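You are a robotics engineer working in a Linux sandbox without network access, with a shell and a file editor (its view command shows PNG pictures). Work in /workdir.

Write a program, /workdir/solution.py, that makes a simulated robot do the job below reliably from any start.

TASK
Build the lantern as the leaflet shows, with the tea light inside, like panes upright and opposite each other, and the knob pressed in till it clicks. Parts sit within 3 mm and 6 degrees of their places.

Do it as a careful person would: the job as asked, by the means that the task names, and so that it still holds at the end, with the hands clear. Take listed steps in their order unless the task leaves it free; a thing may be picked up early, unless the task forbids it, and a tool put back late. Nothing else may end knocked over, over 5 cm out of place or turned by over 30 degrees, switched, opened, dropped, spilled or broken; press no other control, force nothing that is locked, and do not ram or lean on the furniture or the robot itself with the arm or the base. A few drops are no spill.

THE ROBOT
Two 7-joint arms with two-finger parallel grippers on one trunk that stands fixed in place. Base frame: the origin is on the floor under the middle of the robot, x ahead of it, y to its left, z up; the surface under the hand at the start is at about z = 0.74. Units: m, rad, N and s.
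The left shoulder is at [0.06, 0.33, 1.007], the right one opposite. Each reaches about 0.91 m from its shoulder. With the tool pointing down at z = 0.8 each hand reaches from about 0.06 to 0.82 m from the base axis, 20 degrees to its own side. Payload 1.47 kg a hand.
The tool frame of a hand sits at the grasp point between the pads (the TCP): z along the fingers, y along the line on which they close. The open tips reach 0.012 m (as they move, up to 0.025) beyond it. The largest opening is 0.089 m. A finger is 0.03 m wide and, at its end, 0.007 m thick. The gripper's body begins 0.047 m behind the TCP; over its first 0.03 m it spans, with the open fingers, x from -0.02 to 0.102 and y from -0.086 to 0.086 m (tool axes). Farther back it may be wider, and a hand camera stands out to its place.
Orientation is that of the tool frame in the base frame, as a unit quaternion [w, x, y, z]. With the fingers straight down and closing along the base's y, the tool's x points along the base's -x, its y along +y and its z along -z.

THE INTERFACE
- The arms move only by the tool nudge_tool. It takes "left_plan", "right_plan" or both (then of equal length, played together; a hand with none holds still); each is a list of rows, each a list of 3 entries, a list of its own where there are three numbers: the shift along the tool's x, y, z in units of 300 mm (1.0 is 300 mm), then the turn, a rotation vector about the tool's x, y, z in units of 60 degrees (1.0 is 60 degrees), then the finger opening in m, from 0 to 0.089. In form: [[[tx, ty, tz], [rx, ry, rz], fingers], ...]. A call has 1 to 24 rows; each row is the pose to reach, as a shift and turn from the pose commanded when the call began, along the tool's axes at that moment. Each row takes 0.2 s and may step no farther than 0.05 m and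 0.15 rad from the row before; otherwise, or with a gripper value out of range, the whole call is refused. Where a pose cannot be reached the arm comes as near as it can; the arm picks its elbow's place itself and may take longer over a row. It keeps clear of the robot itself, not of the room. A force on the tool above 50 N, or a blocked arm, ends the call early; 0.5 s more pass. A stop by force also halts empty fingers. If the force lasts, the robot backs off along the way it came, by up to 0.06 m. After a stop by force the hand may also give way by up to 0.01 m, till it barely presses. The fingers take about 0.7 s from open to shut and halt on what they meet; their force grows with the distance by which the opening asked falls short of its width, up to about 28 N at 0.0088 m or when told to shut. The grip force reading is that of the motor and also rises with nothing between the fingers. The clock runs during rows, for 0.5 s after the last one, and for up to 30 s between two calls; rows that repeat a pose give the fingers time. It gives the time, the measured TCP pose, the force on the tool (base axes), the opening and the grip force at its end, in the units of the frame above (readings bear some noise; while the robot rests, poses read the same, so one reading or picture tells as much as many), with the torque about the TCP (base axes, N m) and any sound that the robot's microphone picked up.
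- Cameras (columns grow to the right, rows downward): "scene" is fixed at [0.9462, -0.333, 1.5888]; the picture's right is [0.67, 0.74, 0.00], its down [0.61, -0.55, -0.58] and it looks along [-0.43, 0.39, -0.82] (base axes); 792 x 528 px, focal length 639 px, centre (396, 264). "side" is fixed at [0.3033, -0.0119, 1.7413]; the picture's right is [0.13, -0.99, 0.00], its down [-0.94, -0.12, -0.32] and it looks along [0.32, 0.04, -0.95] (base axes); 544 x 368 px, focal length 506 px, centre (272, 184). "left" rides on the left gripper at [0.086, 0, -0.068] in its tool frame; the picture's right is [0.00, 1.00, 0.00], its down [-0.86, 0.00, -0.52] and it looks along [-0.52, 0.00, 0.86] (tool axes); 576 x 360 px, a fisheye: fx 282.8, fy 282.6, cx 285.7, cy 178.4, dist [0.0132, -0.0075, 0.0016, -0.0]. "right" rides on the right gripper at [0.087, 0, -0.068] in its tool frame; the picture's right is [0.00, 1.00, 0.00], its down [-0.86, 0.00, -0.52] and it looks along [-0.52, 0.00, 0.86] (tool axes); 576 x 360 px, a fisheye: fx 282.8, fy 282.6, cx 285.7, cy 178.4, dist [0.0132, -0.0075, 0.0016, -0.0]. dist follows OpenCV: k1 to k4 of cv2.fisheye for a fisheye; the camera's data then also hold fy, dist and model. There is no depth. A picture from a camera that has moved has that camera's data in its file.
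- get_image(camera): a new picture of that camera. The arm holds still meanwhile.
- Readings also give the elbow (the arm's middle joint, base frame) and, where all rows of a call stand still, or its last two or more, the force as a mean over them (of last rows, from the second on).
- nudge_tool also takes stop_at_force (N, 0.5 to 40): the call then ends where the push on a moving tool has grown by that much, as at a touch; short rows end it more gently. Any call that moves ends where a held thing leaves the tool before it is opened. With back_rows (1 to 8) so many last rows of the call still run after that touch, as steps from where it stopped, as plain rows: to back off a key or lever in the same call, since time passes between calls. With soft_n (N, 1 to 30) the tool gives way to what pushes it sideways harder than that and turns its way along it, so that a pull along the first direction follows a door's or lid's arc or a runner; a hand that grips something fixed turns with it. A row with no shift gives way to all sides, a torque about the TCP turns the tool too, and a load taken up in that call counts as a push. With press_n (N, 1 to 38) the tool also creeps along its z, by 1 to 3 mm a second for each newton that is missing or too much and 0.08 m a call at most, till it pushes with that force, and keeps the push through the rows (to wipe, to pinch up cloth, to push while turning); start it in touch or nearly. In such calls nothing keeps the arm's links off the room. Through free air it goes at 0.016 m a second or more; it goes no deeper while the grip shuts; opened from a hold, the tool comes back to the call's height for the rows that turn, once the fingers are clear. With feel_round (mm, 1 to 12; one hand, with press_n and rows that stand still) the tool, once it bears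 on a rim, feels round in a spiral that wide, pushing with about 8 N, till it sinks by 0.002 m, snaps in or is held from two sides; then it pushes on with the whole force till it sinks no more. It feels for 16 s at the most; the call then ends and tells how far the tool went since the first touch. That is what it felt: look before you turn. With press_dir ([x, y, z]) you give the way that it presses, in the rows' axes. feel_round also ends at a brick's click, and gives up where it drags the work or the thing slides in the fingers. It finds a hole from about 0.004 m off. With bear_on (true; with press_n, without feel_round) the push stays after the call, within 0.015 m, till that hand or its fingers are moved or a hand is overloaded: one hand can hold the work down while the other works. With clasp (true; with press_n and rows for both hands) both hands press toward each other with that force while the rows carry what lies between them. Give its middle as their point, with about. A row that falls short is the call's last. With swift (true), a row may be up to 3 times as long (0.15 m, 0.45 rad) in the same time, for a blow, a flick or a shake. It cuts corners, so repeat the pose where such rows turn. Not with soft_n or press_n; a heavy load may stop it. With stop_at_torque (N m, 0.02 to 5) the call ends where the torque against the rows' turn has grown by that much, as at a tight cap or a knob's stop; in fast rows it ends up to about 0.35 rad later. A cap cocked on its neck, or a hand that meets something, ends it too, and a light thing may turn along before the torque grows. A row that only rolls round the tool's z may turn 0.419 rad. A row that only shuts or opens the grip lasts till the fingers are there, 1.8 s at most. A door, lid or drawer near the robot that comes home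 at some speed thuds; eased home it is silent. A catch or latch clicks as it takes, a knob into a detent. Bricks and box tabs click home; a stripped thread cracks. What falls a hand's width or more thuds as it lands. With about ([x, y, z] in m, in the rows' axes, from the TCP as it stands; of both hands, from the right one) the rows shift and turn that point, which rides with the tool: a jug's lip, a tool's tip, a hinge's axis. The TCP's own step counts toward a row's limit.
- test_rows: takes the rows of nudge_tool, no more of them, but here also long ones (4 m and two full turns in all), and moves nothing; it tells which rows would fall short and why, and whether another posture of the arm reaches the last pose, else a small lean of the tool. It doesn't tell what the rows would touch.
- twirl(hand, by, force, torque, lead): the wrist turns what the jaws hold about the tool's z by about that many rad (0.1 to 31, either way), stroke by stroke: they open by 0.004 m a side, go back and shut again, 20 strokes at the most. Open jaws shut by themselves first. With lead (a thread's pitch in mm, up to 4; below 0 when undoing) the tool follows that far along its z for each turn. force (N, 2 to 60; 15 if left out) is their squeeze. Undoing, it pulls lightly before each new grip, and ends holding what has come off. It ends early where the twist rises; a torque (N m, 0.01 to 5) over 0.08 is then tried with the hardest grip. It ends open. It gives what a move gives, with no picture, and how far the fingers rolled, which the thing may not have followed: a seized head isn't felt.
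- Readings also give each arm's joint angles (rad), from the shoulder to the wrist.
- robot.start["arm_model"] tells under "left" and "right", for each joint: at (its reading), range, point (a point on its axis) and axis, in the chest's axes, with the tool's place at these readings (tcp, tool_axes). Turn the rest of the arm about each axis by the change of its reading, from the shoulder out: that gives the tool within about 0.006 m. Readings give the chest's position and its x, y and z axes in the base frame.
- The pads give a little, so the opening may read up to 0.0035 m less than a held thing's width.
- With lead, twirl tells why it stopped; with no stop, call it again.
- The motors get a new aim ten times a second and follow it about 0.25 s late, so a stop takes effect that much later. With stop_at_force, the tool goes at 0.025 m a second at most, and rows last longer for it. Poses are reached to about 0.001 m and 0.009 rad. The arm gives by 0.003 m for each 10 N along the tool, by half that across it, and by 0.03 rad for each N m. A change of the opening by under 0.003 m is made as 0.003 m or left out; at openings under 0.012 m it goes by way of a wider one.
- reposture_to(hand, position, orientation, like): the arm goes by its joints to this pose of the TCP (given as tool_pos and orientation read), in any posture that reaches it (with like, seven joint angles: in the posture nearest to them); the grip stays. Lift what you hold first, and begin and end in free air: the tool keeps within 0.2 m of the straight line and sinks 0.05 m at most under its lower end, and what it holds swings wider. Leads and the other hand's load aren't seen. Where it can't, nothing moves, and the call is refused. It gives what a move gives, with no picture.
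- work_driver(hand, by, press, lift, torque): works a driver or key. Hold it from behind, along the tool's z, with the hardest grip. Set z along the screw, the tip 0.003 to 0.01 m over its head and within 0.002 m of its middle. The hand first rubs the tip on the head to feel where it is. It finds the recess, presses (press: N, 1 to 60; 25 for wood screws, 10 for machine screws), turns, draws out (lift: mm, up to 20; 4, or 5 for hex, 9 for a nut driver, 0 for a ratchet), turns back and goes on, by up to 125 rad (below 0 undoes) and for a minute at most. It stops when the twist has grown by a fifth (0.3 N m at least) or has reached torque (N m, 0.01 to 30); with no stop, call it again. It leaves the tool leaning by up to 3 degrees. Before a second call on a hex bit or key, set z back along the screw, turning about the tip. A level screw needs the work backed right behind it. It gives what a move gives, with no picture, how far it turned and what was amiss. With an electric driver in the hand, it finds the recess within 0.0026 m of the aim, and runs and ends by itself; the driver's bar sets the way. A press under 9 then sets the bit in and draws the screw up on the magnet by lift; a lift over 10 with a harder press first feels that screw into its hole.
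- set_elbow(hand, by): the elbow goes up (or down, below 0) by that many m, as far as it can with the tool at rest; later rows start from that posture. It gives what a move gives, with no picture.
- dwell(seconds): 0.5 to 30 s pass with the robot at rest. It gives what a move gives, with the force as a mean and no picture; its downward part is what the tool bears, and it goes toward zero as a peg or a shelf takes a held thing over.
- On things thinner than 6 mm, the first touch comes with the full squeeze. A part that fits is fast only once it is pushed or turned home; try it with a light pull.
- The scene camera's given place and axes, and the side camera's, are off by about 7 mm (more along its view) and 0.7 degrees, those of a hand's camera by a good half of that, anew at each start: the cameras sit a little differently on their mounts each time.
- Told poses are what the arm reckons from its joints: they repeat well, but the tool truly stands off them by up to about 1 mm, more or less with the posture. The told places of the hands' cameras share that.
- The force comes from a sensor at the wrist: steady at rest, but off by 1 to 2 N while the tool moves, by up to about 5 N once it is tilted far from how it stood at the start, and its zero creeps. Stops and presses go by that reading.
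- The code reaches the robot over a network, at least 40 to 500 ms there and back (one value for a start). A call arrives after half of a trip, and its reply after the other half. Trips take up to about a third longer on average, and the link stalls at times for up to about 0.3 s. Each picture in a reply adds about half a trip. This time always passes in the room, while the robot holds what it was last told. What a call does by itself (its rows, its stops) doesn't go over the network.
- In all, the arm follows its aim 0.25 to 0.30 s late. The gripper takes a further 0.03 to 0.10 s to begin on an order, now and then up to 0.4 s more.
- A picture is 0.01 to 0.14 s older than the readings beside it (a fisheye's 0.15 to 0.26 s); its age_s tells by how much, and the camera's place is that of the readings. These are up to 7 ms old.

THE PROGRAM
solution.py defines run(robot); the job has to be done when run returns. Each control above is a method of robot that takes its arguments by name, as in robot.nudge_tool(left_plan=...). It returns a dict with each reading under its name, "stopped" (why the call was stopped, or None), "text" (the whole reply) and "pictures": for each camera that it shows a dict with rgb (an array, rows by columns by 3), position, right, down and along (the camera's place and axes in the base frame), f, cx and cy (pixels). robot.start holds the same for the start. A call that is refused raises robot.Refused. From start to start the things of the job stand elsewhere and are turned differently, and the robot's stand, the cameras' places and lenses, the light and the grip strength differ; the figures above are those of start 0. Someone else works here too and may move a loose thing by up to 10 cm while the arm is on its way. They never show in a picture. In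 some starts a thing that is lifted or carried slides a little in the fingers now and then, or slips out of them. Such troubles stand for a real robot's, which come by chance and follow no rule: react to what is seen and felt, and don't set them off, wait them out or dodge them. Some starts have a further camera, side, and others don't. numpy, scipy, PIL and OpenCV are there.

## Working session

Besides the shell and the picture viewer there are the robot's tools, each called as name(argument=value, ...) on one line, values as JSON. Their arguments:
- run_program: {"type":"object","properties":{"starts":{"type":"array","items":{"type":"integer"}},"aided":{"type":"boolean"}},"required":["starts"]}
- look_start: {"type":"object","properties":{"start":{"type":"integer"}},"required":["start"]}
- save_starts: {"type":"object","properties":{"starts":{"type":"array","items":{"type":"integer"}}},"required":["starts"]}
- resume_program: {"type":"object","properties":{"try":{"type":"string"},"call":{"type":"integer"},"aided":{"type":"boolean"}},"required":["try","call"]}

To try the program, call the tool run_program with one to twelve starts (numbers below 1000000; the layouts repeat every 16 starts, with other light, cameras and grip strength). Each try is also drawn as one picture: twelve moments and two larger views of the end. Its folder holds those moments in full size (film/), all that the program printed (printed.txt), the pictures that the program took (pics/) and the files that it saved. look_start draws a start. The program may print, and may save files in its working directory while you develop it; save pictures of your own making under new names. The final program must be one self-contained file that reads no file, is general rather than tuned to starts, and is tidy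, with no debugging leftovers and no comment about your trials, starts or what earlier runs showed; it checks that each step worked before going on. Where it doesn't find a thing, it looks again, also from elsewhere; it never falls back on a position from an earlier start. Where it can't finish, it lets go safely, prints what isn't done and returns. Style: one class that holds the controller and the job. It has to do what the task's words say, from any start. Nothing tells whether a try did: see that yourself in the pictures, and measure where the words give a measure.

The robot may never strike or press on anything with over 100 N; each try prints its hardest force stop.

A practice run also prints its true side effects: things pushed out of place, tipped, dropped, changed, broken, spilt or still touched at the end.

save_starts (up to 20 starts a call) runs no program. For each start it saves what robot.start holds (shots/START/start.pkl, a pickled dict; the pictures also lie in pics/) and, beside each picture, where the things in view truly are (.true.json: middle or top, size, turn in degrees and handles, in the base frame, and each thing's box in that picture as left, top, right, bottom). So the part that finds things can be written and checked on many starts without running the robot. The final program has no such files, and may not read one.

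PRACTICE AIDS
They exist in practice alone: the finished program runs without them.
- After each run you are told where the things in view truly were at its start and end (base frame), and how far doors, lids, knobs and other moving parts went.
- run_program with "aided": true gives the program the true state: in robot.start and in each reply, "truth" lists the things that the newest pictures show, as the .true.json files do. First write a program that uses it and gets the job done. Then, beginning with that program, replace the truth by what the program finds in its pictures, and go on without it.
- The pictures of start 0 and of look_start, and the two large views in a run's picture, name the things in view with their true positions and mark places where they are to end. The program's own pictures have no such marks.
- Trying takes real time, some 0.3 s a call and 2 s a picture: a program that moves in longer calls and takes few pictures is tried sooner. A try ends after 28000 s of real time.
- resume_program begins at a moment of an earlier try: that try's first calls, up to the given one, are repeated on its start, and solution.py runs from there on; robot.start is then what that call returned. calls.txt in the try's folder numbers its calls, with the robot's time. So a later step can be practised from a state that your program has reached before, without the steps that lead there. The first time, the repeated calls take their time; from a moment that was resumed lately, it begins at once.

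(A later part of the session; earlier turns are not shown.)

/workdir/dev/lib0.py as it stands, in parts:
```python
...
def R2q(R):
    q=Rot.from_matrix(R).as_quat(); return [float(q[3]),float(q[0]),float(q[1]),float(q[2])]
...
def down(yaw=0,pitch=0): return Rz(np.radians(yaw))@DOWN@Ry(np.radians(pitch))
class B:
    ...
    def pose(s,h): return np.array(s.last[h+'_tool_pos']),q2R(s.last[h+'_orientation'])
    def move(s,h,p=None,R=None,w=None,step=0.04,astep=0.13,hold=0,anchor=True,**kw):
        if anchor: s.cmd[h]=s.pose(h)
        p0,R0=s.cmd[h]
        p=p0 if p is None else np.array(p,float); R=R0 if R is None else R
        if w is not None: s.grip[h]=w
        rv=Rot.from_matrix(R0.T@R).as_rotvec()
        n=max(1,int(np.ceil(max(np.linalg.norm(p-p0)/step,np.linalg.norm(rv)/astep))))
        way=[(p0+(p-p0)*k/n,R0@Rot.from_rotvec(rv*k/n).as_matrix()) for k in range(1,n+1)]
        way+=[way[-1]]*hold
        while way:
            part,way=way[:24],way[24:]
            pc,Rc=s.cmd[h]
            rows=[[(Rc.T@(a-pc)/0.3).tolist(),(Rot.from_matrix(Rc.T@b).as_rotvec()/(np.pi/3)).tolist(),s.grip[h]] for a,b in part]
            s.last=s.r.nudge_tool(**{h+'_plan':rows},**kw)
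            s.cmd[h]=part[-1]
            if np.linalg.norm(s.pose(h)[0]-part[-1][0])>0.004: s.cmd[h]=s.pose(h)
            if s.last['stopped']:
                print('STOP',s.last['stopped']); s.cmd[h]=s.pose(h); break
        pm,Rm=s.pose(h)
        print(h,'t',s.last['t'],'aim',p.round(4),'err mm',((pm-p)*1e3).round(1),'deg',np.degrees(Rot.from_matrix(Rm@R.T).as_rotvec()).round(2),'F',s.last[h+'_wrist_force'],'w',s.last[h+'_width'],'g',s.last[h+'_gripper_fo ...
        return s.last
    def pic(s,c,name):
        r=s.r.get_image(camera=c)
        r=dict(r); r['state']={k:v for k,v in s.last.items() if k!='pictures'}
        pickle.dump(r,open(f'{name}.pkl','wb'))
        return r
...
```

View /workdir/view/a.png

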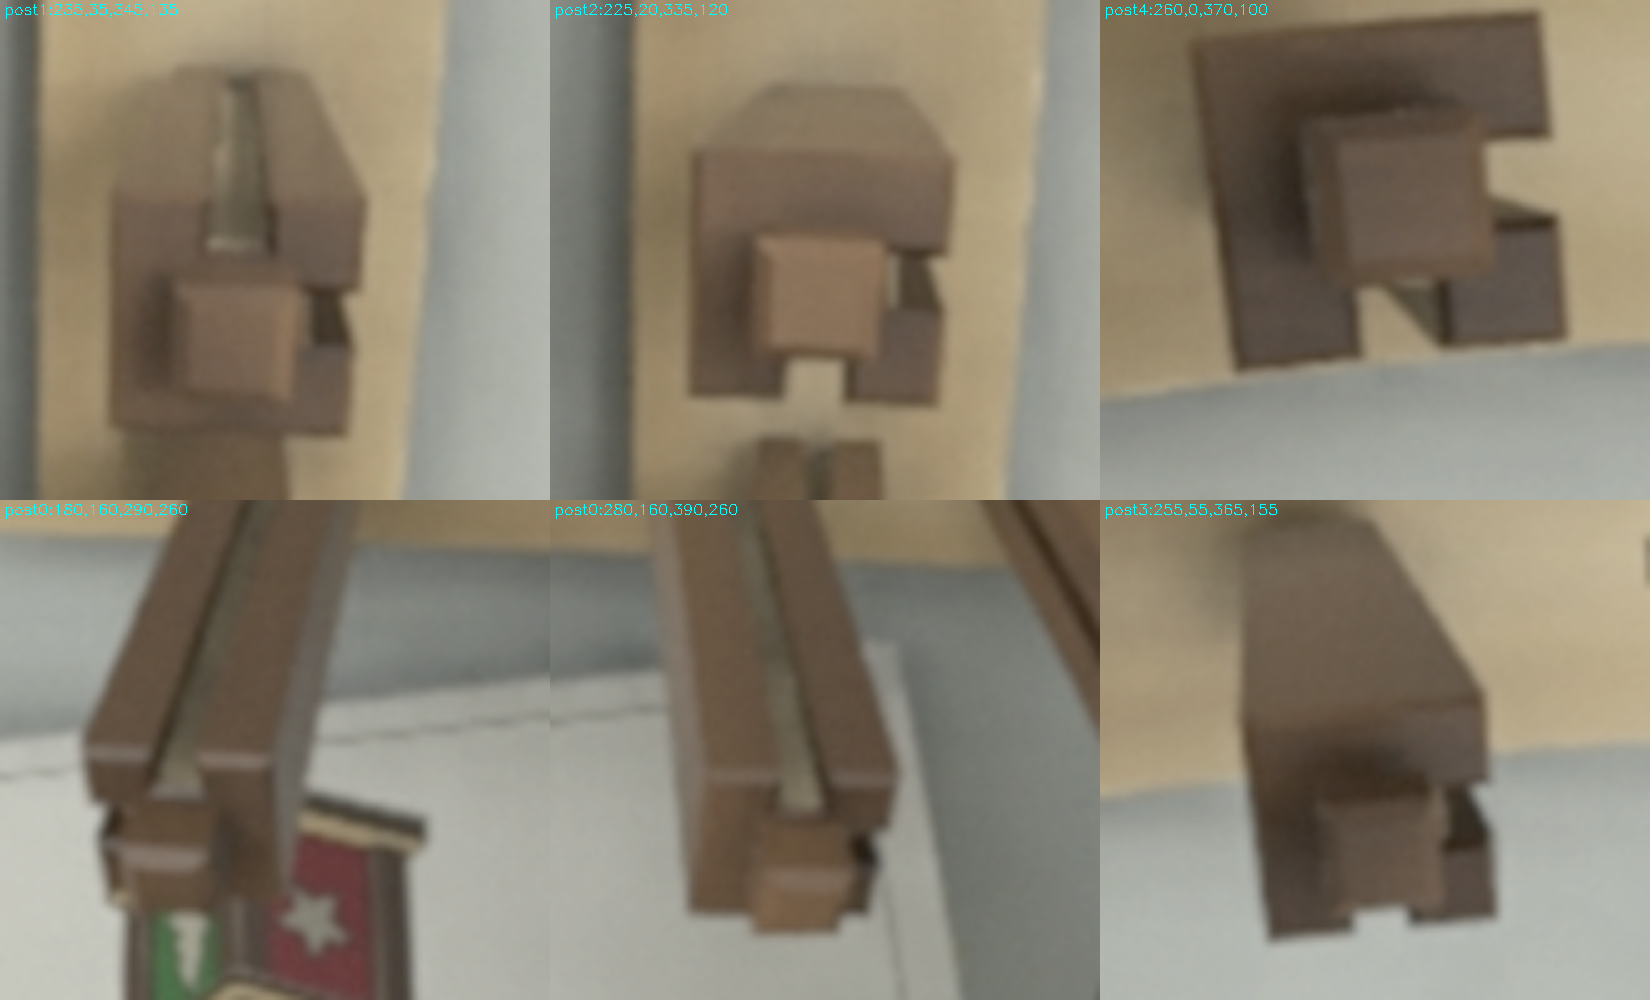

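View /workdir/view/b.png

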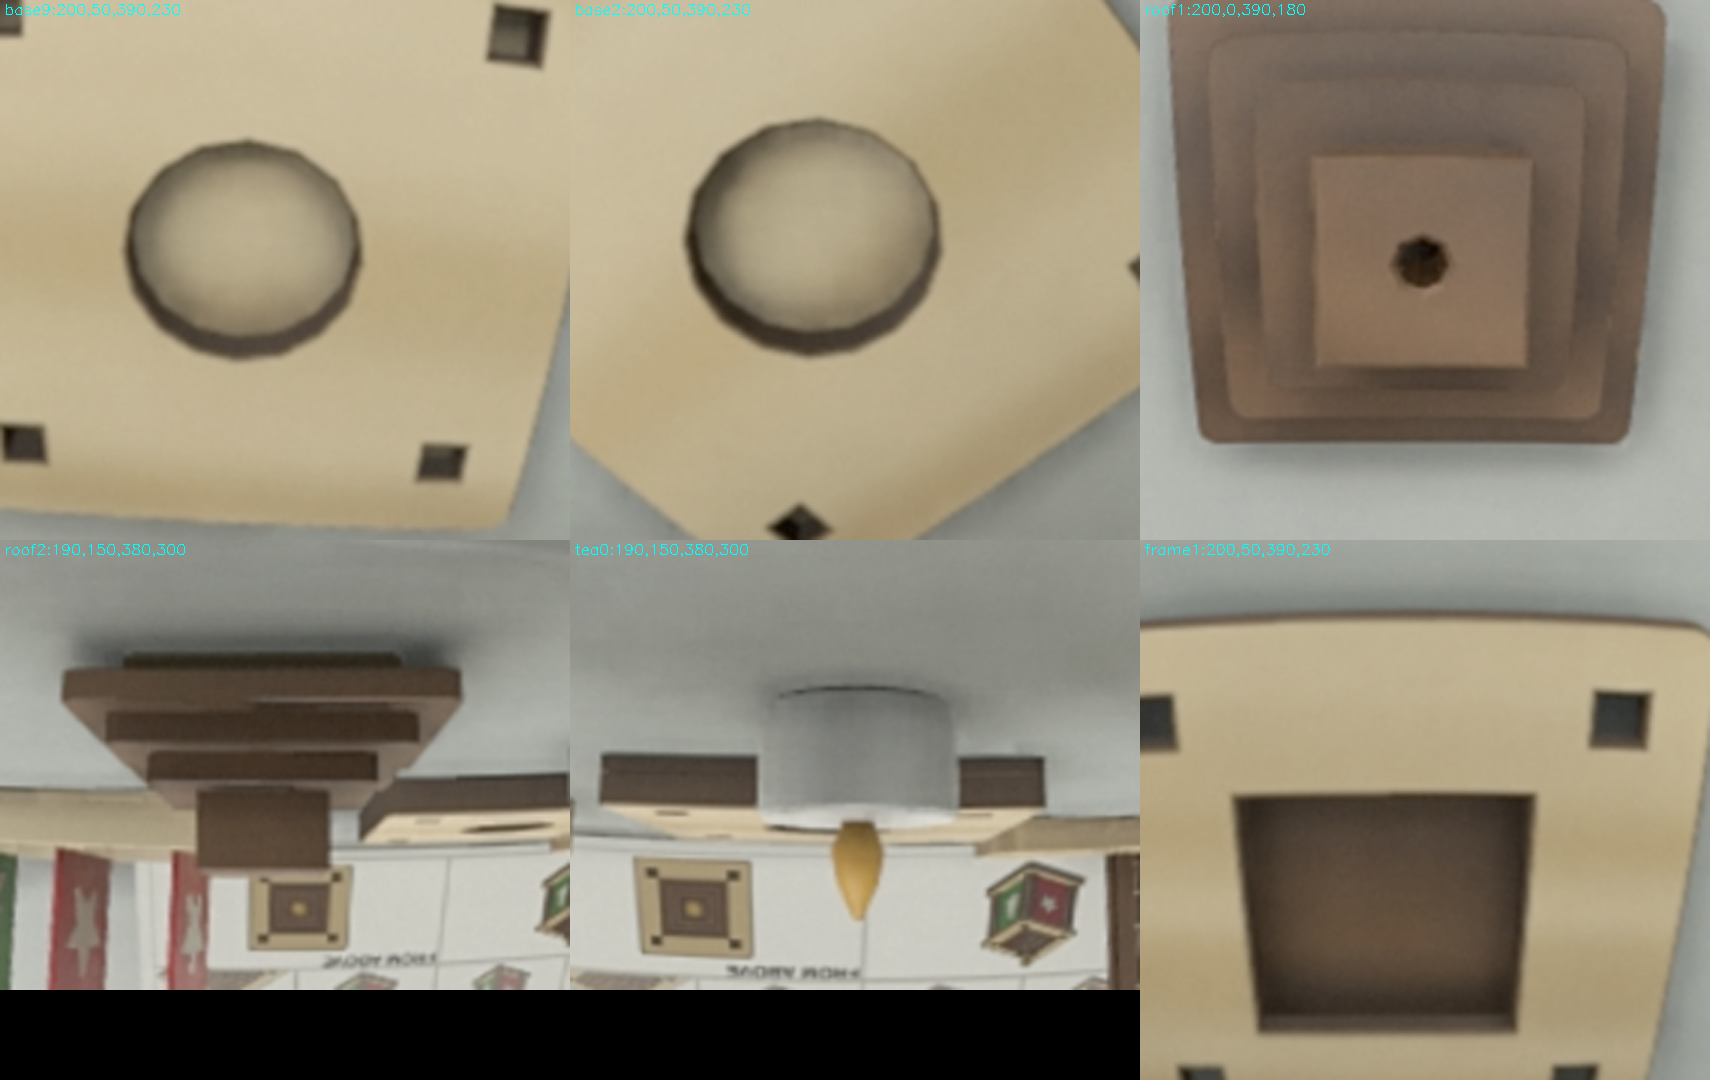

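```bash
cd /workdir; cat > dev/vis0.py <<'E'
import numpy as np, cv2, pickle
from types import SimpleNamespace as NS
from scipy.spatial.transform import Rotation as Rot
from scipy.optimize import least_squares
from scipy import ndimage
def rv(v): return Rot.from_rotvec(v).as_matrix()
def Rz(a): return rv([0,0,a])
def mkview(pic,fix=np.zeros(6)):
    R=np.column_stack([pic['right'],pic['down'],pic['along']]); u,_,vt=np.linalg.svd(R); R=u@vt
    p=np.array(pic['position'],float)
    v=NS(p0=p,R0=R,f=np.array([pic['f'],pic.get('fy',pic['f'])]),c=np.array([pic['cx'],pic['cy']]),dist=pic.get('dist'),rgb=pic['rgb'].astype(np.float32))
    return refix(v,fix)
def refix(v,fix):
    v.p=v.p0+v.R0@fix[:3]; v.R=v.R0@rv(fix[3:6]); return v
def proj(v,P):
    Q=(np.asarray(P)-v.p)@v.R
    if v.dist is None: return Q[...,:2]/Q[...,2:]*v.f+v.c
    r=np.hypot(Q[...,0],Q[...,1])+1e-12; t=np.arctan2(r,Q[...,2]); k=v.dist; t2=t*t
    td=t*(1+t2*(k[0]+t2*(k[1]+t2*(k[2]+t2*k[3]))))
    return Q[...,:2]*(td/r)[...,None]*v.f+v.c
def rays(v,px):
    m=(np.asarray(px,float)-v.c)/v.f
    if v.dist is None: d=np.concatenate([m,np.ones(m.shape[:-1]+(1,))],-1)
    else:
        td=np.linalg.norm(m,axis=-1)+1e-12; t=td.copy(); k=v.dist
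        for _ in range(5):
            t2=t*t; t=td/(1+t2*(k[0]+t2*(k[1]+t2*(k[2]+t2*k[3]))))
        d=np.concatenate([m*(np.sin(t)/td)[...,None],np.cos(t)[...,None]],-1)
    d=d@v.R.T
    return d/np.linalg.norm(d,axis=-1,keepdims=True)
def onz(v,px,z):
    d=rays(v,px); return v.p+d*((z-v.p[2])/d[...,2])[...,None]
def sample(img,px):
    px=px.astype(np.float32)
    return cv2.remap(img,px[...,0],px[...,1],cv2.INTER_CUBIC,borderMode=cv2.BORDER_REPLICATE)
def plane(v,o,a,b,ha,hb,res):
    u=np.arange(-ha,ha+res/2,res); w=np.arange(-hb,hb+res/2,res)
    P=np.asarray(o)+u[None,:,None]*np.asarray(a)+w[:,None,None]*np.asarray(b)
    return sample(v.rgb,proj(v,P))
def load(f):
    r=pickle.load(open(f,'rb')); return list(r['pictures'].values())[0], r
def gridpic(im,ha,hb,res,step=0.01,gam=0.7):
    im=(255*(np.clip(im,0,255)/255)**gam).astype(np.uint8)[:,:,::-1].copy()
    o=im.copy()
    for k in range(-20,21):
        x=int(round((k*step+ha)/res)); y=int(round((k*step+hb)/res))
        cv2.line(o,(x,0),(x,im.shape[0]),(255,255,0) if k else (0,0,255),1); cv2.line(o,(0,y),(im.shape[1],y),(255,255,0) if k else (0,0,255),1)
    return cv2.addWeighted(im,0.7,o,0.3,0)
def square(h,c=(0,0),n=5,m=0.75):
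    # points and outward normals
    t=np.linspace(-m,m,n)*h; P=[];N=[]
    for a in range(4):
        nx,ny=np.cos(a*np.pi/2),np.sin(a*np.pi/2)
        for s in t: P.append([c[0]+nx*h-ny*s,c[1]+ny*h+nx*s,0]); N.append([nx,ny,0])
    return np.array(P),np.array(N)
def find_edges(v,chan,P,N,rng):
    """P points, N direction toward the low side. returns px, normal, offset, strength"""
    u=proj(v,P); T=np.cross(N,[0,0,1.]); t=proj(v,P+T*1e-4)-u; t/=np.linalg.norm(t,axis=1,keepdims=True)
    n=np.stack([t[:,1],-t[:,0]],1); n*=np.sign(((proj(v,P+N*1e-4)-u)*n).sum(1))[:,None]
    s=np.arange(-rng-1.5,rng+1.51,0.5)
    prof=sum(sample(chan,u[:,None]+s[None,:,None]*n[:,None]+k*t[:,None]) for k in(-1,0,1))/3
    g=-ndimage.gaussian_filter1d(prof,1.4,axis=1,order=1,mode='nearest')
    i=np.argmax(g[:,3:-3],1)+3; r=np.arange(len(i)); a,b,c=g[r,i-1],g[r,i],g[r,i+1]
    off=s[i]+0.5*np.clip(0.5*(a-c)/np.minimum(a-2*b+c,-1e-6),-1,1)
    return u+off[:,None]*n,n,off,b
E
cat > dev/cal0.py <<'E'
import sys; sys.path.insert(0,'dev')
from vis0 import *
np.set_printoptions(precision=2,suppress=True,linewidth=200)
pics=[load(f'runs/003_start0/base{k}.pkl') for k in range(12)]
V=[mkview(p[0]) for p in pics]
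def model(d):
    H,p,h,r=d[:4]
    P,N=square(H,n=20); Ps=[P];Ns=[N]
    for sx in(-1,1):
        for sy in(-1,1):
            P,N=square(h,(sx*p,sy*p),n=3,m=0.45); Ps.append(P);Ns.append(-N)
    return np.vstack(Ps),np.vstack(Ns)
def world(x,P,N):
    R=Rz(x[3]); return P@R.T+x[:3],N@R.T
x=np.r_[0.594,0.035,0.754,np.radians(102),np.zeros(6),0.06,0.042,0.0055,0.02]
def chan(v): return v.rgb[...,0]*1.0-v.rgb[...,2]*0.6
for rng in (12,8,5,3,2,2):
    obs=[]
    for v in V:
        refix(v,x[4:10]); P,N=world(x,*model(x[10:]))
        u,n,off,st=find_edges(v,chan(v),P,N,rng)
        ok=(st>4)&(u[:,1]>3)&(u[:,1]<225)
        obs.append((u,n,ok))
    def res(x,split=False):
        o=[]
        P,N=world(x,*model(x[10:]))
        for v,(u,n,ok) in zip(V,obs):
            refix(v,x[4:10]); o.append(((proj(v,P)-u)*n).sum(1)[ok])
        if split: return o
        return np.concatenate(o+[[(x[10]-0.06)*1e4*(rng>3),(x[13]-0.02)*1e3]])
    s=least_squares(res,x,loss='soft_l1',f_scale=0.5,x_scale=1e-3); x=s.x
    print(rng,x[:3]*1e3,np.degrees(x[3]),x[4:7]*1e3,np.degrees(x[7:10]),x[10:]*1e3,np.std(s.fun))
print([round(float(np.std(r)),2) for r in res(x,True)])
# per view pose
for k,(v,(u,n,ok)) in enumerate(zip(V,obs)):
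    refix(v,x[4:10])
    def r2(y):
        P,N=world(y,*model(x[10:])); return ((proj(v,P)-u)*n).sum(1)[ok]
    s=least_squares(r2,x[:4],loss='soft_l1',f_scale=0.3,x_scale=1e-3)
    print(k,ok.sum(),(s.x[:3]-x[:3])*1e3,np.degrees(s.x[3]-x[3]).round(2),np.std(s.fun).round(2),pics[k][1]['state']['left_joint angles'])
np.save('dev/fix0_left.npy',x[4:10])
E
python3 dev/cal0.py
```

```text
12 [593.25  34.35 753.58] 101.96873625952729 [ 1.11 -1.03  2.82] [-0.22  0.31 -0.13] [59.71 42.24  4.74 20.  ] 0.4678662883668454
8 [593.24  34.34 753.61] 101.96022966907474 [ 1.07 -1.    2.76] [-0.22  0.32 -0.12] [59.72 42.24  4.7  20.  ] 0.25725945113750853
5 [593.24  34.34 753.61] 101.95982932924771 [ 1.08 -1.    2.76] [-0.22  0.32 -0.12] [59.72 42.24  4.7  20.  ] 0.2573631675700054
3 [593.25  34.34 753.59] 101.96081943499526 [ 1.08 -1.05  2.99] [-0.22  0.32 -0.12] [59.64 42.19  4.69 20.  ] 0.24537935562430868
2 [593.25  34.34 753.6 ] 101.9595331090792 [ 1.07 -1.05  2.99] [-0.22  0.32 -0.12] [59.64 42.19  4.69 20.  ] 0.24532629968368644
2 [593.25  34.34 753.6 ] 101.9604086127313 [ 1.08 -1.05  2.99] [-0.22  0.32 -0.12] [59.64 42.19  4.69 20.  ] 0.2451909859755816
[0.21, 0.18, 0.16, 0.26, 0.33, 0.23, 0.23, 0.34, 0.24, 0.21, 0.18, 0.2]
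0 128 [-0.25 -0.01 -0.02] -0.05 0.14 [2.707, -0.681, -1.906, 1.656, -0.663, 1.295, -2.738]
1 116 [-0.08  0.04 -0.12] -0.02 0.13 [2.899, -0.927, -2.042, 1.496, -0.852, 1.25, -2.693]
2 97 [-0.02  0.01 -0.05] 0.01 0.16 [2.993, -1.082, -2.065, 1.339, -0.955, 1.262, -2.705]
3 127 [-0.16 -0.09  0.22] 0.02 0.19 [2.541, -0.805, -1.916, 2.018, -1.189, 0.749, -2.398]
4 103 [-0.01 -0.33 -0.18] 0.01 0.11 [3.06, -1.274, -1.749, 1.058, -1.152, 1.721, -2.712]
5 113 [ 0.1   0.12 -0.08] 0.01 0.17 [2.896, -1.447, -1.45, 1.323, -1.457, 1.78, -3.063]
6 113 [0.02 0.16 0.01] 0.02 0.18 [2.916, -1.557, -1.312, 1.323, -1.599, 1.887, -3.06]
7 112 [ 0.22 -0.14  0.07] 0.02 0.19 [2.911, -1.555, -1.312, 1.328, -1.597, 1.888, -3.06]
8 128 [-0.09  0.2  -0.04] -0.04 0.19 [2.836, -1.471, -1.194, 1.52, -1.482, 1.948, -1.63]
9 124 [-0.05  0.07  0.08] -0.01 0.17 [2.841, -1.609, -1.351, 1.381, -1.649, 1.777, -1.815]
10 118 [ 0.12 -0.03 -0.24] -0.04 0.13 [2.822, -1.59, -1.295, 1.468, -1.623, 1.843, -0.958]
11 128 [0.01 0.03 0.18] -0.02 0.17 [2.817, -1.588, -1.299, 1.477, -1.614, 1.841, -0.253]
```

```bash
cd /workdir; cat > dev/meas0.py <<'E'
import sys; sys.path.insert(0,'dev')
from vis0 import *
np.set_printoptions(precision=2,suppress=True,linewidth=200)
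fix=np.load('dev/fix0_left.npy')
def L(n): return mkview(load(f'runs/003_start0/{n}.pkl')[0],fix)
V=[L(f'frame{k}') for k in range(4)]
def model(d):
    H,p,h,r=d[:4]
    P,N=square(H,n=20); Ps=[P];Ns=[N]
    for sx in(-1,1):
        for sy in(-1,1):
            P,N=square(h,(sx*p,sy*p),n=3,m=0.45); Ps.append(P);Ns.append(-N)
    P,N=square(r,n=10); Ps.append(P);Ns.append(-N)
    return np.vstack(Ps),np.vstack(Ns)
def world(x,P,N):
    R=Rz(x[3]); return P@R.T+x[:3],N@R.T
x=np.r_[0.503,0.368,0.761,np.radians(-52),0.06,0.042,0.0055,0.026]
def chan(v): return v.rgb[...,0]*1.0-v.rgb[...,2]*0.6
for rng in (8,5,3,2,2):
    obs=[]
    for v in V:
        P,N=world(x,*model(x[4:]))
        u,n,off,st=find_edges(v,chan(v),P,N,rng)
        ok=(st>4)&(u[:,1]>3)&(u[:,1]<225)
        obs.append((u,n,ok))
    def res(x):
        P,N=world(x,*model(x[4:]))
        return np.concatenate([((proj(v,P)-u)*n).sum(1)[ok] for v,(u,n,ok) in zip(V,obs)])
    s=least_squares(res,x,loss='soft_l1',f_scale=0.5,x_scale=1e-3); x=s.x
    print(rng,x[:3]*1e3,np.degrees(x[3]),x[4:]*1e3,np.std(s.fun))
ims=[]
R=Rz(np.radians(87))
for n,c,z in [('post4',(0.7085,0.211),0.861),('post1',(0.7085,0.211),0.861),('post2',(0.711,0.263),0.861),('post4',(0.7085,0.211),0.869),('post1',(0.7085,0.211),0.869),('post2',(0.711,0.263),0.869)]:
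    ims.append(gridpic(plane(L(n),[*c,z],R[:,0],-R[:,1],0.015,0.015,0.00006),0.015,0.015,0.00006,0.005))
cv2.imwrite('view/a.png',np.vstack([np.hstack(ims[:3]),np.hstack(ims[3:])]))
E
python3 dev/meas0.py
```

```text
8 [502.49 366.81 761.1 ] -51.68757971622554 [59.32 42.15  5.35 27.7 ] 0.35374720981344915
5 [502.5 366.8 761.1] -51.687664459972446 [59.32 42.15  5.33 27.7 ] 0.35171196426778417
3 [502.5 366.8 761.1] -51.68835098143942 [59.32 42.15  5.33 27.7 ] 0.35163878026352996
2 [502.5 366.8 761.1] -51.68700781504782 [59.32 42.15  5.33 27.7 ] 0.35128348482093696
2 [502.5 366.8 761.1] -51.68729626288657 [59.32 42.15  5.33 27.7 ] 0.3514147119052147
```

View /workdir/view/a.png

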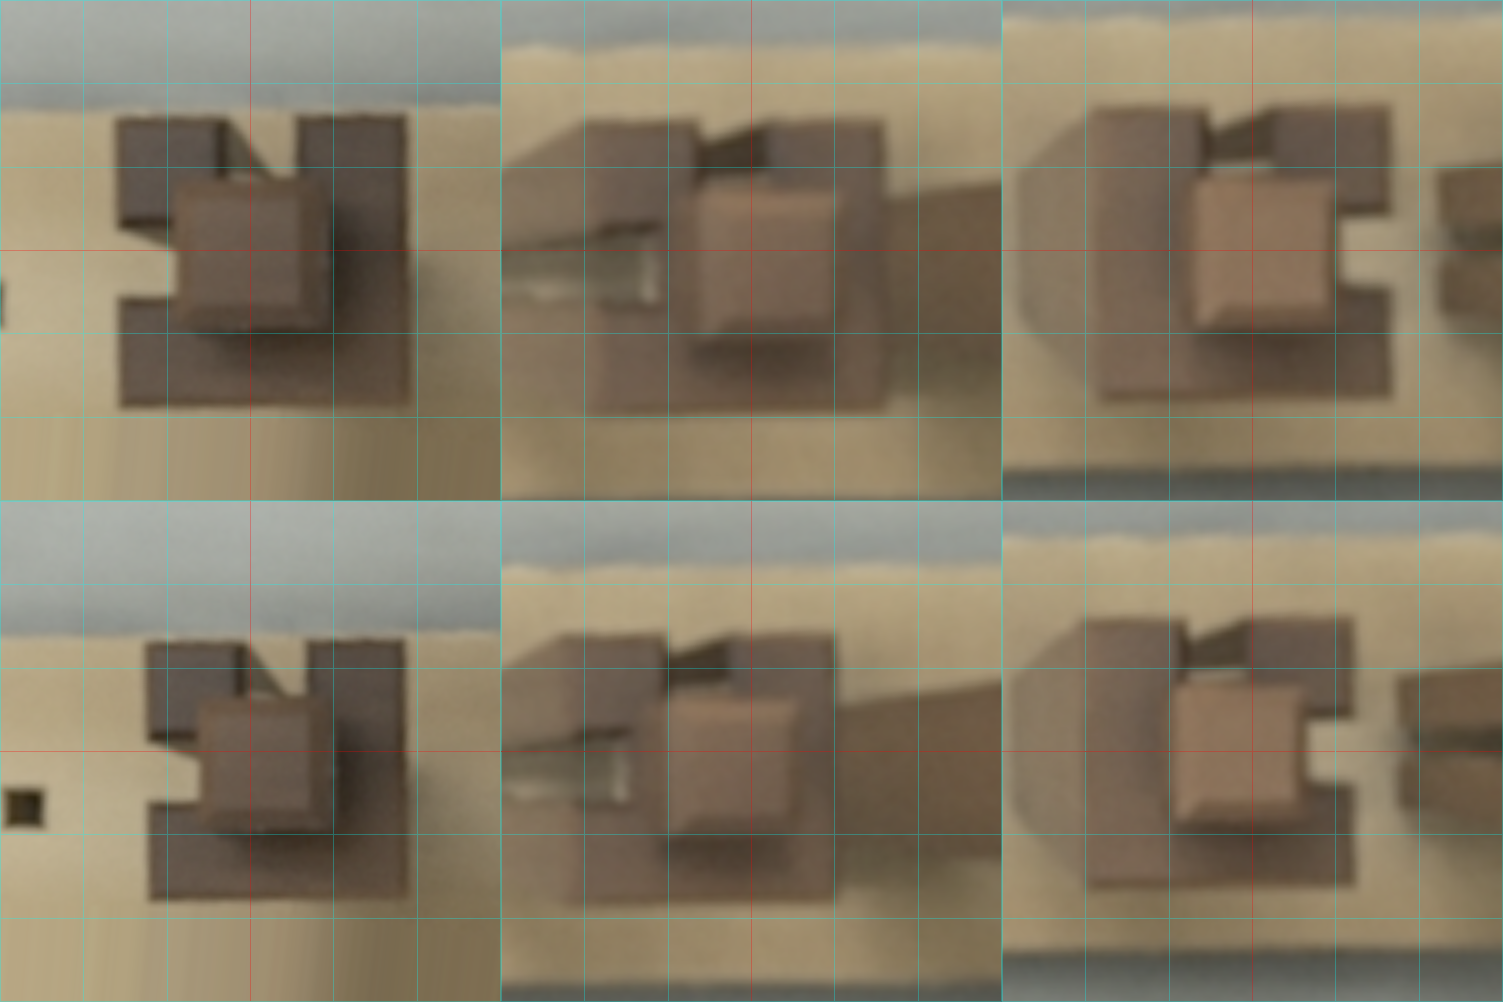

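```bash
cd /workdir; cat > dev/kin0.py <<'E'
import sys; sys.path.insert(0,'dev')
from vis0 import *
np.set_printoptions(precision=3,suppress=True,linewidth=200)
d=pickle.load(open('shots/0/start.pkl','rb'))
def fk(m,q):
    R=np.eye(3); t=np.array(d['chest position'],float); pts=[];ax=[]
    for a,p,dq in zip(np.array(m['axis']),np.array(m['point']),np.array(q)-m['at']):
        pts.append(R@p+t); ax.append(R@a)
        Q=rv(a/np.linalg.norm(a)*dq); t=t+R@(p-Q@p); R=R@Q
    return R@m['tcp']+t,R@np.array(m['tool_axes']).T,np.array(pts),np.array(ax)
for h in('left','right'):
    m=d['arm_model'][h]
    for q in ([0,0,0,0,0,0,0],[0,0.5,0,1.5,0,1.0,0],[np.pi,-0.5,-np.pi,1.5,0,1.0,0],[0,-0.5,0,1.5,0,1.0,0]):
        p,R,pts,ax=fk(m,q); print(h,q,p,R.T.ravel()); print(pts.ravel()); 
        if not any(q): print(ax.ravel())
for n in ['base0','base4','base11','frame2','post4']:
    st=load(f'runs/003_start0/{n}.pkl')[1]['state']
    p,R,_,_=fk(d['arm_model']['left'],st['left_joint angles']); q=st['left_orientation']
    print((p-st['left_tool_pos'])*1e3,np.degrees(Rot.from_matrix(R.T@Rot.from_quat(q[1:]+q[:1]).as_matrix()).as_rotvec()))
for s in range(16):
    d=pickle.load(open(f'shots/{s}/start.pkl','rb'))
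    o=[]
    for h in('left','right'):
        q=d[h+'_orientation'];R=Rot.from_quat(q[1:]+q[:1]).as_matrix(); pc=d['pictures'][h]
        o+=[R.T@(pc['position']-d[h+'_tool_pos'])*1e3,R.T@pc['along'],pc['f'],pc['rgb'].shape[:2]]
    print(s,*o, np.array(d['left_joint angles']).round(1),np.array(d['right_joint angles']).round(1))
ims=[]
for s in range(16):
    d=pickle.load(open(f'shots/{s}/start.pkl','rb'))
    v=mkview(d['pictures']['side'])
    ims.append(gridpic(plane(v,[0.7,0.05,0.74],[0,-1,0],[-1,0,0],0.65,0.4,0.003),0.65,0.4,0.003,0.1,1))
cv2.imwrite('view/a.png',np.vstack([np.hstack(ims[k*4:k*4+4]) for k in range(4)]))
E
python3 dev/kin0.py
```

```text
left [0, 0, 0, 0, 0, 0, 0] [-0.041  0.33   1.889] [-1. -0. -0.  0. -1. -0. -0. -0.  1.]
[ 0.06   0.33   1.007  0.06   0.33   1.007  0.06   0.33   1.3    0.112  0.33   1.3    0.035  0.33   1.643  0.035  0.33   1.643 -0.041  0.33   1.74 ]
[ 0.  0. -1.  0.  1.  0.  0.  0. -1. -0.  1.  0.  0.  0. -1. -0.  1.  0.  0.  0. -1.]
left [0, 0.5, 0, 1.5, 0, 1.0, 0] [0.7   0.33  0.934] [ 0.99  -0.     0.141 -0.    -1.    -0.     0.141  0.    -0.99 ]
[0.06  0.33  1.007 0.06  0.33  1.007 0.2   0.33  1.264 0.247 0.33  1.239 0.59  0.33  1.167 0.59  0.33  1.167 0.679 0.33  1.082]
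left [3.141592653589793, -0.5, -3.141592653589793, 1.5, 0, 1.0, 0] [0.7   0.33  0.933] [ 0.99  -0.     0.141 -0.    -1.    -0.     0.141  0.    -0.99 ]
[0.06  0.33  1.007 0.06  0.33  1.007 0.2   0.33  1.264 0.247 0.33  1.239 0.59  0.33  1.167 0.59  0.33  1.167 0.679 0.33  1.082]
left [0, -0.5, 0, 1.5, 0, 1.0, 0] [0.468 0.33  1.506] [ 0.416 -0.     0.909  0.    -1.    -0.     0.909  0.    -0.416]
[ 0.06   0.33   1.007  0.06   0.33   1.007 -0.08   0.33   1.264 -0.034  0.33   1.289  0.212  0.33   1.54   0.212  0.33   1.54   0.332  0.33   1.569]
right [0, 0, 0, 0, 0, 0, 0] [-0.041 -0.33   1.889] [-1. -0.  0.  0. -1. -0.  0. -0.  1.]
[ 0.06  -0.33   1.007  0.06  -0.33   1.007  0.06  -0.33   1.3    0.112 -0.33   1.3    0.035 -0.33   1.643  0.035 -0.33   1.643 -0.041 -0.33   1.74 ]
[ 0.  0.  1. -0.  1.  0.  0.  0.  1. -0.  1.  0.  0. -0.  1. -0.  1.  0.  0. -0.  1.]
right [0, 0.5, 0, 1.5, 0, 1.0, 0] [ 0.7   -0.33   0.933] [ 0.99  -0.     0.141 -0.    -1.    -0.     0.141  0.    -0.99 ]
[ 0.06  -0.33   1.007  0.06  -0.33   1.007  0.201 -0.33   1.264  0.247 -0.33   1.239  0.59  -0.33   1.167  0.59  -0.33   1.167  0.679 -0.33   1.082]
right [3.141592653589793, -0.5, -3.141592653589793, 1.5, 0, 1.0, 0] [ 0.7   -0.33   0.933] [ 0.99  -0.     0.141 -0.    -1.    -0.     0.141  0.    -0.99 ]
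[ 0.06  -0.33   1.007  0.06  -0.33   1.007  0.2   -0.33   1.264  0.246 -0.33   1.239  0.59  -0.33   1.167  0.59  -0.33   1.167  0.679 -0.33   1.082]
right [0, -0.5, 0, 1.5, 0, 1.0, 0] [ 0.468 -0.33   1.506] [ 0.416 -0.     0.909  0.    -1.    -0.     0.909  0.    -0.416]
[ 0.06  -0.33   1.007  0.06  -0.33   1.007 -0.08  -0.33   1.264 -0.034 -0.33   1.289  0.212 -0.33   1.54   0.212 -0.33   1.54   0.332 -0.33   1.568]
[ 0.037  0.228 -0.526] [-0.04 -0.11  0.04]
[-0.216 -0.442 -0.265] [-0.046  0.013  0.062]
[-0.569 -0.729 -0.314] [ 0.068 -0.089 -0.04 ]
[-0.13   0.167 -0.09 ] [ 0.095 -0.001 -0.045]
[0.095 0.181 0.138] [-0.02  -0.005  0.029]
0 [ 86.564  -0.1   -67.873] [-0.515  0.001  0.857] 282.8 (360, 576) [ 86.234   0.2   -66.828] [-0.517  0.001  0.856] 282.8 (360, 576) [ 1.3 -0.5 -1.   2.1 -0.4  1.3 -2.7] [ 1.5 -0.3 -0.9  2.  -0.2  1.4 -2.5]
1 [ 86.133  -0.581 -67.829] [-0.517  0.     0.856] 282.8 (360, 576) [ 86.567   0.133 -66.774] [-0.517  0.001  0.856] 282.8 (360, 576) [-0.6 -0.3 -0.3  2.  -0.1  1.4  2.3] [ 0.7 -0.2  0.   2.   0.   1.4 -2.5]
2 [ 87.2   0.  -67.6] [-0.518  0.     0.856] 282.8 (360, 576) [ 86.168  -0.26  -66.272] [-0.517  0.     0.856] 282.8 (360, 576) [-0.9 -0.3  0.1  2.1  0.   1.3  2.3] [-0.6  0.1 -0.1  1.7  0.   1.3  2.4]
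3 [ 85.929   0.208 -67.944] [-0.518 -0.001  0.855] 282.8 (360, 576) [ 86.9     0.133 -66.5  ] [-0.518 -0.001  0.855] 282.8 (360, 576) [ 1.1 -0.7 -0.6  2.1 -0.4  1.6 -2.5] [ 0.4 -0.   0.1  1.9  0.   1.2 -2.7]
4 [ 86.871   0.091 -67.554] [-0.519  0.     0.855] 282.8 (360, 576) [ 86.4    -0.027 -66.6  ] [-0.518 -0.001  0.855] 282.8 (360, 576) [-1.  -0.3  0.   2.   0.   1.4  2.1] [ 0.4  0.1  0.2  1.8 -0.   1.3 -2.5]
5 [ 87.5  -0.2 -67.6] [-0.518 -0.002  0.855] 282.8 (360, 576) [ 86.234   0.233 -66.645] [-0.516 -0.003  0.856] 282.8 (360, 576) [-0.5  0.1 -0.3  1.7  0.   1.3  2.4] [ 1.5 -0.4 -0.9  2.  -0.3  1.4 -2.4]
6 [ 86.9  -0.3 -67.7] [-0.518  0.001  0.856] 282.8 (360, 576) [ 86.134   0.205 -66.545] [-0.517 -0.001  0.856] 282.8 (360, 576) [ 0.7 -0.2 -0.2  2.2 -0.   1.2 -2.7] [ 1.4 -0.6 -0.8  2.2 -0.4  1.5 -2.4]
7 [ 86.701  -0.527 -67.6  ] [-0.517 -0.001  0.856] 282.8 (360, 576) [ 86.5     0.173 -66.8  ] [-0.517 -0.002  0.856] 282.8 (360, 576) [-0.5  0.1 -0.2  1.7  0.   1.3  2.4] [-1.1  0.5  1.6  1.9 -0.6  1.3 -2.5]
8 [ 86.9    -0.026 -67.6  ] [-0.518 -0.002  0.856] 282.8 (360, 576) [ 86.2  -0.2 -66.4] [-0.517 -0.001  0.856] 282.8 (360, 576) [ 0.6 -0.2 -0.3  2.1 -0.1  1.1 -2.8] [ 1.4 -0.6 -0.8  2.  -0.4  1.5 -2.4]
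9 [ 87.165  -0.4   -67.574] [-0.517  0.001  0.856] 282.8 (360, 576) [ 86.3    -0.268 -66.201] [-0.517 -0.     0.856] 282.8 (360, 576) [ 0.1  0.2 -0.8  1.8  0.1  1.2  2.4] [-0.8 -0.3 -0.1  2.1 -0.   1.3  2.3]
10 [ 86.6   0.2 -67.8] [-0.516 -0.001  0.857] 282.8 (360, 576) [ 86.366  -0.2   -66.873] [-0.515 -0.001  0.857] 282.8 (360, 576) [-0.5  0.1 -0.3  1.7  0.   1.3  2.4] [ 1.5 -0.5 -0.9  2.1 -0.4  1.4 -2.4]
11 [ 86.7  -0.5 -67.7] [-0.517  0.     0.856] 282.8 (360, 576) [ 86.235   0.127 -66.445] [-0.516  0.001  0.856] 282.8 (360, 576) [ 0.7 -0.2 -0.2  2.2 -0.1  1.2 -2.7] [ 1.4 -0.6 -0.8  2.1 -0.4  1.4 -2.4]
12 [ 86.1   0.2 -67.6] [-0.518  0.002  0.856] 282.8 (360, 576) [ 86.767   0.1   -66.774] [-0.517  0.003  0.856] 282.8 (360, 576) [-0.5  0.1 -0.3  1.5  0.   1.5  2.4] [ 1.3 -0.7 -0.8  2.2 -0.5  1.4 -2.4]
13 [ 85.9  -0.1 -67.9] [-0.517  0.     0.856] 282.8 (360, 576) [ 87.001   0.226 -66.5  ] [-0.518  0.001  0.855] 282.8 (360, 576) [-0.9 -0.3  0.1  2.1  0.   1.3  2.4] [ 1.5 -0.4 -0.9  2.  -0.3  1.4 -2.4]
14 [ 86.8  -0.4 -67.9] [-0.518 -0.001  0.855] 282.8 (360, 576) [ 86.5   -0.14 -66.5 ] [-0.518 -0.001  0.855] 282.8 (360, 576) [-0.5  0.1 -0.3  1.7  0.   1.3  2.4] [-0.7 -0.3 -0.1  2.1 -0.   1.3  2.4]
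15 [ 86.3   0.8 -67.6] [-0.517  0.002  0.856] 282.8 (360, 576) [ 86.801  -0.426 -66.4  ] [-0.517  0.002  0.856] 282.8 (360, 576) [ 1.5 -0.5 -1.2  1.9 -0.5  1.4 -2.7] [ 0.4  0.1  0.2  1.9 -0.   1.2 -2.5]
```

View /workdir/view/a.png

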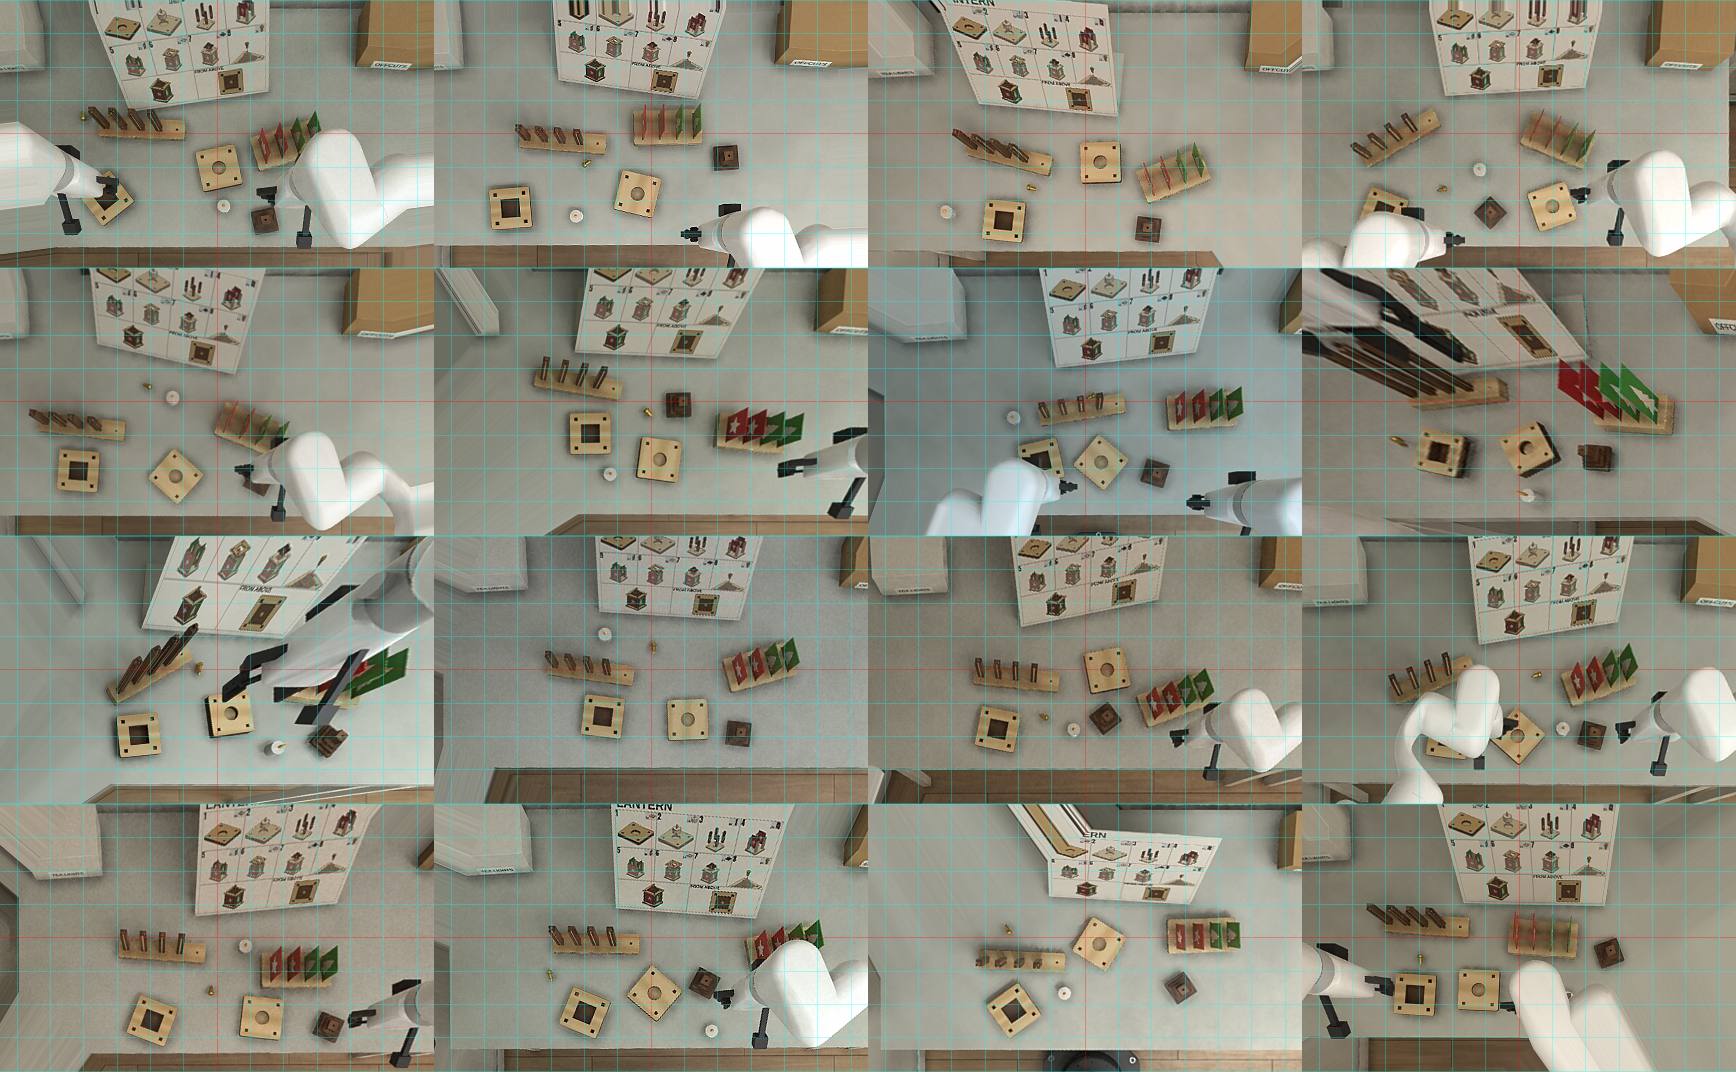

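```bash
cd /workdir; cat > dev/kin1.py <<'E'
def skew(a): return np.array([[0,-a[2],a[1]],[a[2],0,-a[0]],[-a[1],a[0],0]])
class Kin:
    def __init__(s,start,h):
        m=start['arm_model'][h]; s.at=np.array(m['at']); s.ax=np.array(m['axis']); s.ax/=np.linalg.norm(s.ax,axis=1,keepdims=True)
        C=np.array(start['chest axes']).T
        s.ax=s.ax@C.T; s.pt=np.array(m['point'])@C.T+start['chest position']; s.tcp=C@m['tcp']+start['chest position']; s.R=C@np.array(m['tool_axes']).T
        s.lim=np.array(m['range']); s.sg=np.sign(s.ax[0,2])
    def fk(s,q):
        n=len(q); R=np.tile(np.eye(3),(n,1,1)); t=np.zeros((n,3)); P=[];A=[]
        for j in range(7):
            P.append(R@s.pt[j]+t); A.append(R@s.ax[j]); K=skew(s.ax[j]); d=(q[:,j]-s.at[j])[:,None,None]
            R=R@(np.eye(3)+np.sin(d)*K+(1-np.cos(d))*(K@K)); t=P[-1]-R@s.pt[j]
        return R@s.tcp+t,R@s.R,np.stack(P,1),np.stack(A,1)
    def ik(s,p,R,q3=0):
        w=p-R[:,2]*0.2-s.pt[0]; az=np.arctan2(w[1],w[0])
        q=np.array([[s.sg*az,0.3,q3,1.7,0,1.0,0]]); q[0,6]=0
        _,R0,_,A=s.fk(q); q[0,6]=np.arctan2(np.cross(R0[0,:,0],R[:,0])@A[0,6],R0[0,:,0]@R[:,0])
        for _ in range(60):
            p1,R1,P,A=s.fk(q); e=np.r_[p-p1[0],0.3*Rot.from_matrix(R@R1[0].T).as_rotvec()]
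            J=np.hstack([np.cross(A[0],p1[0]-P[0]),0.3*A[0]]).T; J[:,2]=0
            dq=J.T@np.linalg.solve(J@J.T+1e-4*np.eye(6),e); q+=dq/max(1,np.abs(dq).max()/0.3)
        q[0,6]=(q[0,6]+np.pi)%(2*np.pi)-np.pi
        return q[0],np.linalg.norm(e)
def goto(b,h,p,R,q3=0):
    p=np.array(p,float); q,e=Kin(b.r.start,h).ik(p,R,q3); t=b.last['t']
    b.last=b.r.reposture_to(hand=h,position=p.tolist(),orientation=R2q(R),like=q.tolist()); b.cmd[h]=(p,R)
    pm,Rm=b.pose(h)
    print('goto',h,round(b.last['t']-t,1),'s',round(e,4),q.round(2),np.round(b.last[h+'_joint angles'],2),((pm-p)*1e3).round(1),np.degrees(Rot.from_matrix(Rm@R.T).as_rotvec()).round(2),b.last['stopped'])
def servo(b,h,p,R,n=3,**kw):
    for _ in range(n):
        pm,Rm=b.pose(h); pc,Rc=b.cmd[h]
        b.move(h,pc+(p-pm),R@Rm.T@Rc,anchor=False,**kw); pm,Rm=b.pose(h)
        print('   servo',((pm-p)*1e3).round(1),np.degrees(Rot.from_matrix(Rm@R.T).as_rotvec()).round(2))
def extra(r): print('   >>',r['stopped'],[l for l in r['text'].split('\n') if not l.startswith(('left','right','t:','chest'))])
E
sed -i "s/,'q',s.last\[h+'_joint angles'\],list(s.last.get('pictures',{}))//" dev/lib0.py
cat dev/lib0.py dev/kin1.py > solution.py; cat >> solution.py <<'E'
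def run(robot):
    b=B(robot); h='left'
    goto(b,'right',[0.4,-0.4,1.05],down(90))
    R=down(87)
    goto(b,h,[0.7078,0.2116,0.93],R)
    b.move(h,w=0.034,hold=3,anchor=False)
    p=np.array([0.7078,0.2116,0.856])
    b.move(h,p,R,anchor=False); servo(b,h,p,R,2); b.pic(h,'pre')
    for d in [0.0002]*4+[-0.0002]*4:
        b.move(h,b.cmd[h][0]+[d,0,0],anchor=False); print('      ',b.pose(h)[0])
    extra(b.move(h,w=0.0,anchor=False)); b.pic(h,'grip')
    b.move(h,p+[0,0,0.02],step=0.01,anchor=False); b.pic(h,'lift')
    b.move(h,p+[-0.06,-0.03,0.10],anchor=False)
    goto(b,'right',[0.52,-0.02,0.86],down(60,-45)); b.pic('right','side')
    goto(b,'right',[0.4,-0.4,1.05],down(90))
    Rb=Rz(np.radians(101.96)); c=np.array([0.59325,0.03434,0.7536])
    hole=c+Rb@[0.042,-0.042,0]
    R=down(101.96+0)
    goto(b,h,hole+[0,0,0.16],R)
    for off in ([0,0],[0.001,0],[0.002,0],[0,0.0015],[0,0.0025]):
        p=hole+[0,0,0.856-0.748+0.003]+R@[off[0],off[1],0]
        print('OFF',off)
        b.move(h,p+[0,0,0.003],R); servo(b,h,p,R,2)
        if off==[0,0]: b.pic(h,'hover')
        extra(b.move(h,b.cmd[h][0]-[0,0,0.014],anchor=False,step=0.002,stop_at_force=4)); print('  z',b.pose(h)[0]-p, b.last['left_wrist_torque'])
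        b.pic(h,'in%d_%d'%(off[0]*1e4,off[1]*1e4))
        b.move(h,b.pose(h)[0]+[0,0,0.015])
    b.move(h,hole+[0,0,0.25]); 
    b.move(h,[0.7078,0.2116,0.99],down(87)); p=np.array([0.7078,0.2116,0.868]); R=down(87); b.move(h,p+[0,0,0.003]); servo(b,h,p,R,2)
    extra(b.move(h,b.cmd[h][0]-[0,0,0.016],anchor=False,step=0.002,stop_at_force=4))
    b.move(h,w=0.034,hold=2); b.move(h,p+[0,0,0.1])
    # base
    R=down(101.96-90); g=c+R[:,1]*-0.037
    goto(b,h,g+[0,0,0.15],R,-0.5)
    b.move(h,w=0.052,hold=2,anchor=False); b.move(h,g+[0,0,0.03],anchor=False); b.pic(h,'bpre')
    extra(b.move(h,g+[0,0,0.005],anchor=False,step=0.002,stop_at_force=3)); print(b.pose(h)[0]-c)
    b.move(h,b.pose(h)[0]+[0,0,0.002]); 
    extra(b.move(h,w=0.0,anchor=False)); b.pic(h,'bgrip'); z=b.pose(h)[0][2]
    b.move(h,b.pose(h)[0]+[0,0,0.06],step=0.015); b.pic(h,'blift'); b.pic('scene','bscene')
    b.move(h,b.pose(h)[0]+[-0.05,0.12,0],step=0.02)
    b.move(h,b.pose(h)[0]+[0,0,-0.05],step=0.02)
    extra(b.move(h,b.pose(h)[0]+[0,0,-0.02],step=0.002,stop_at_force=3)); print(b.pose(h)[0][2]-z)
    b.move(h,w=0.05,hold=2); b.move(h,b.pose(h)[0]+[0,0,0.15])
E
```

```text
(no output)
```

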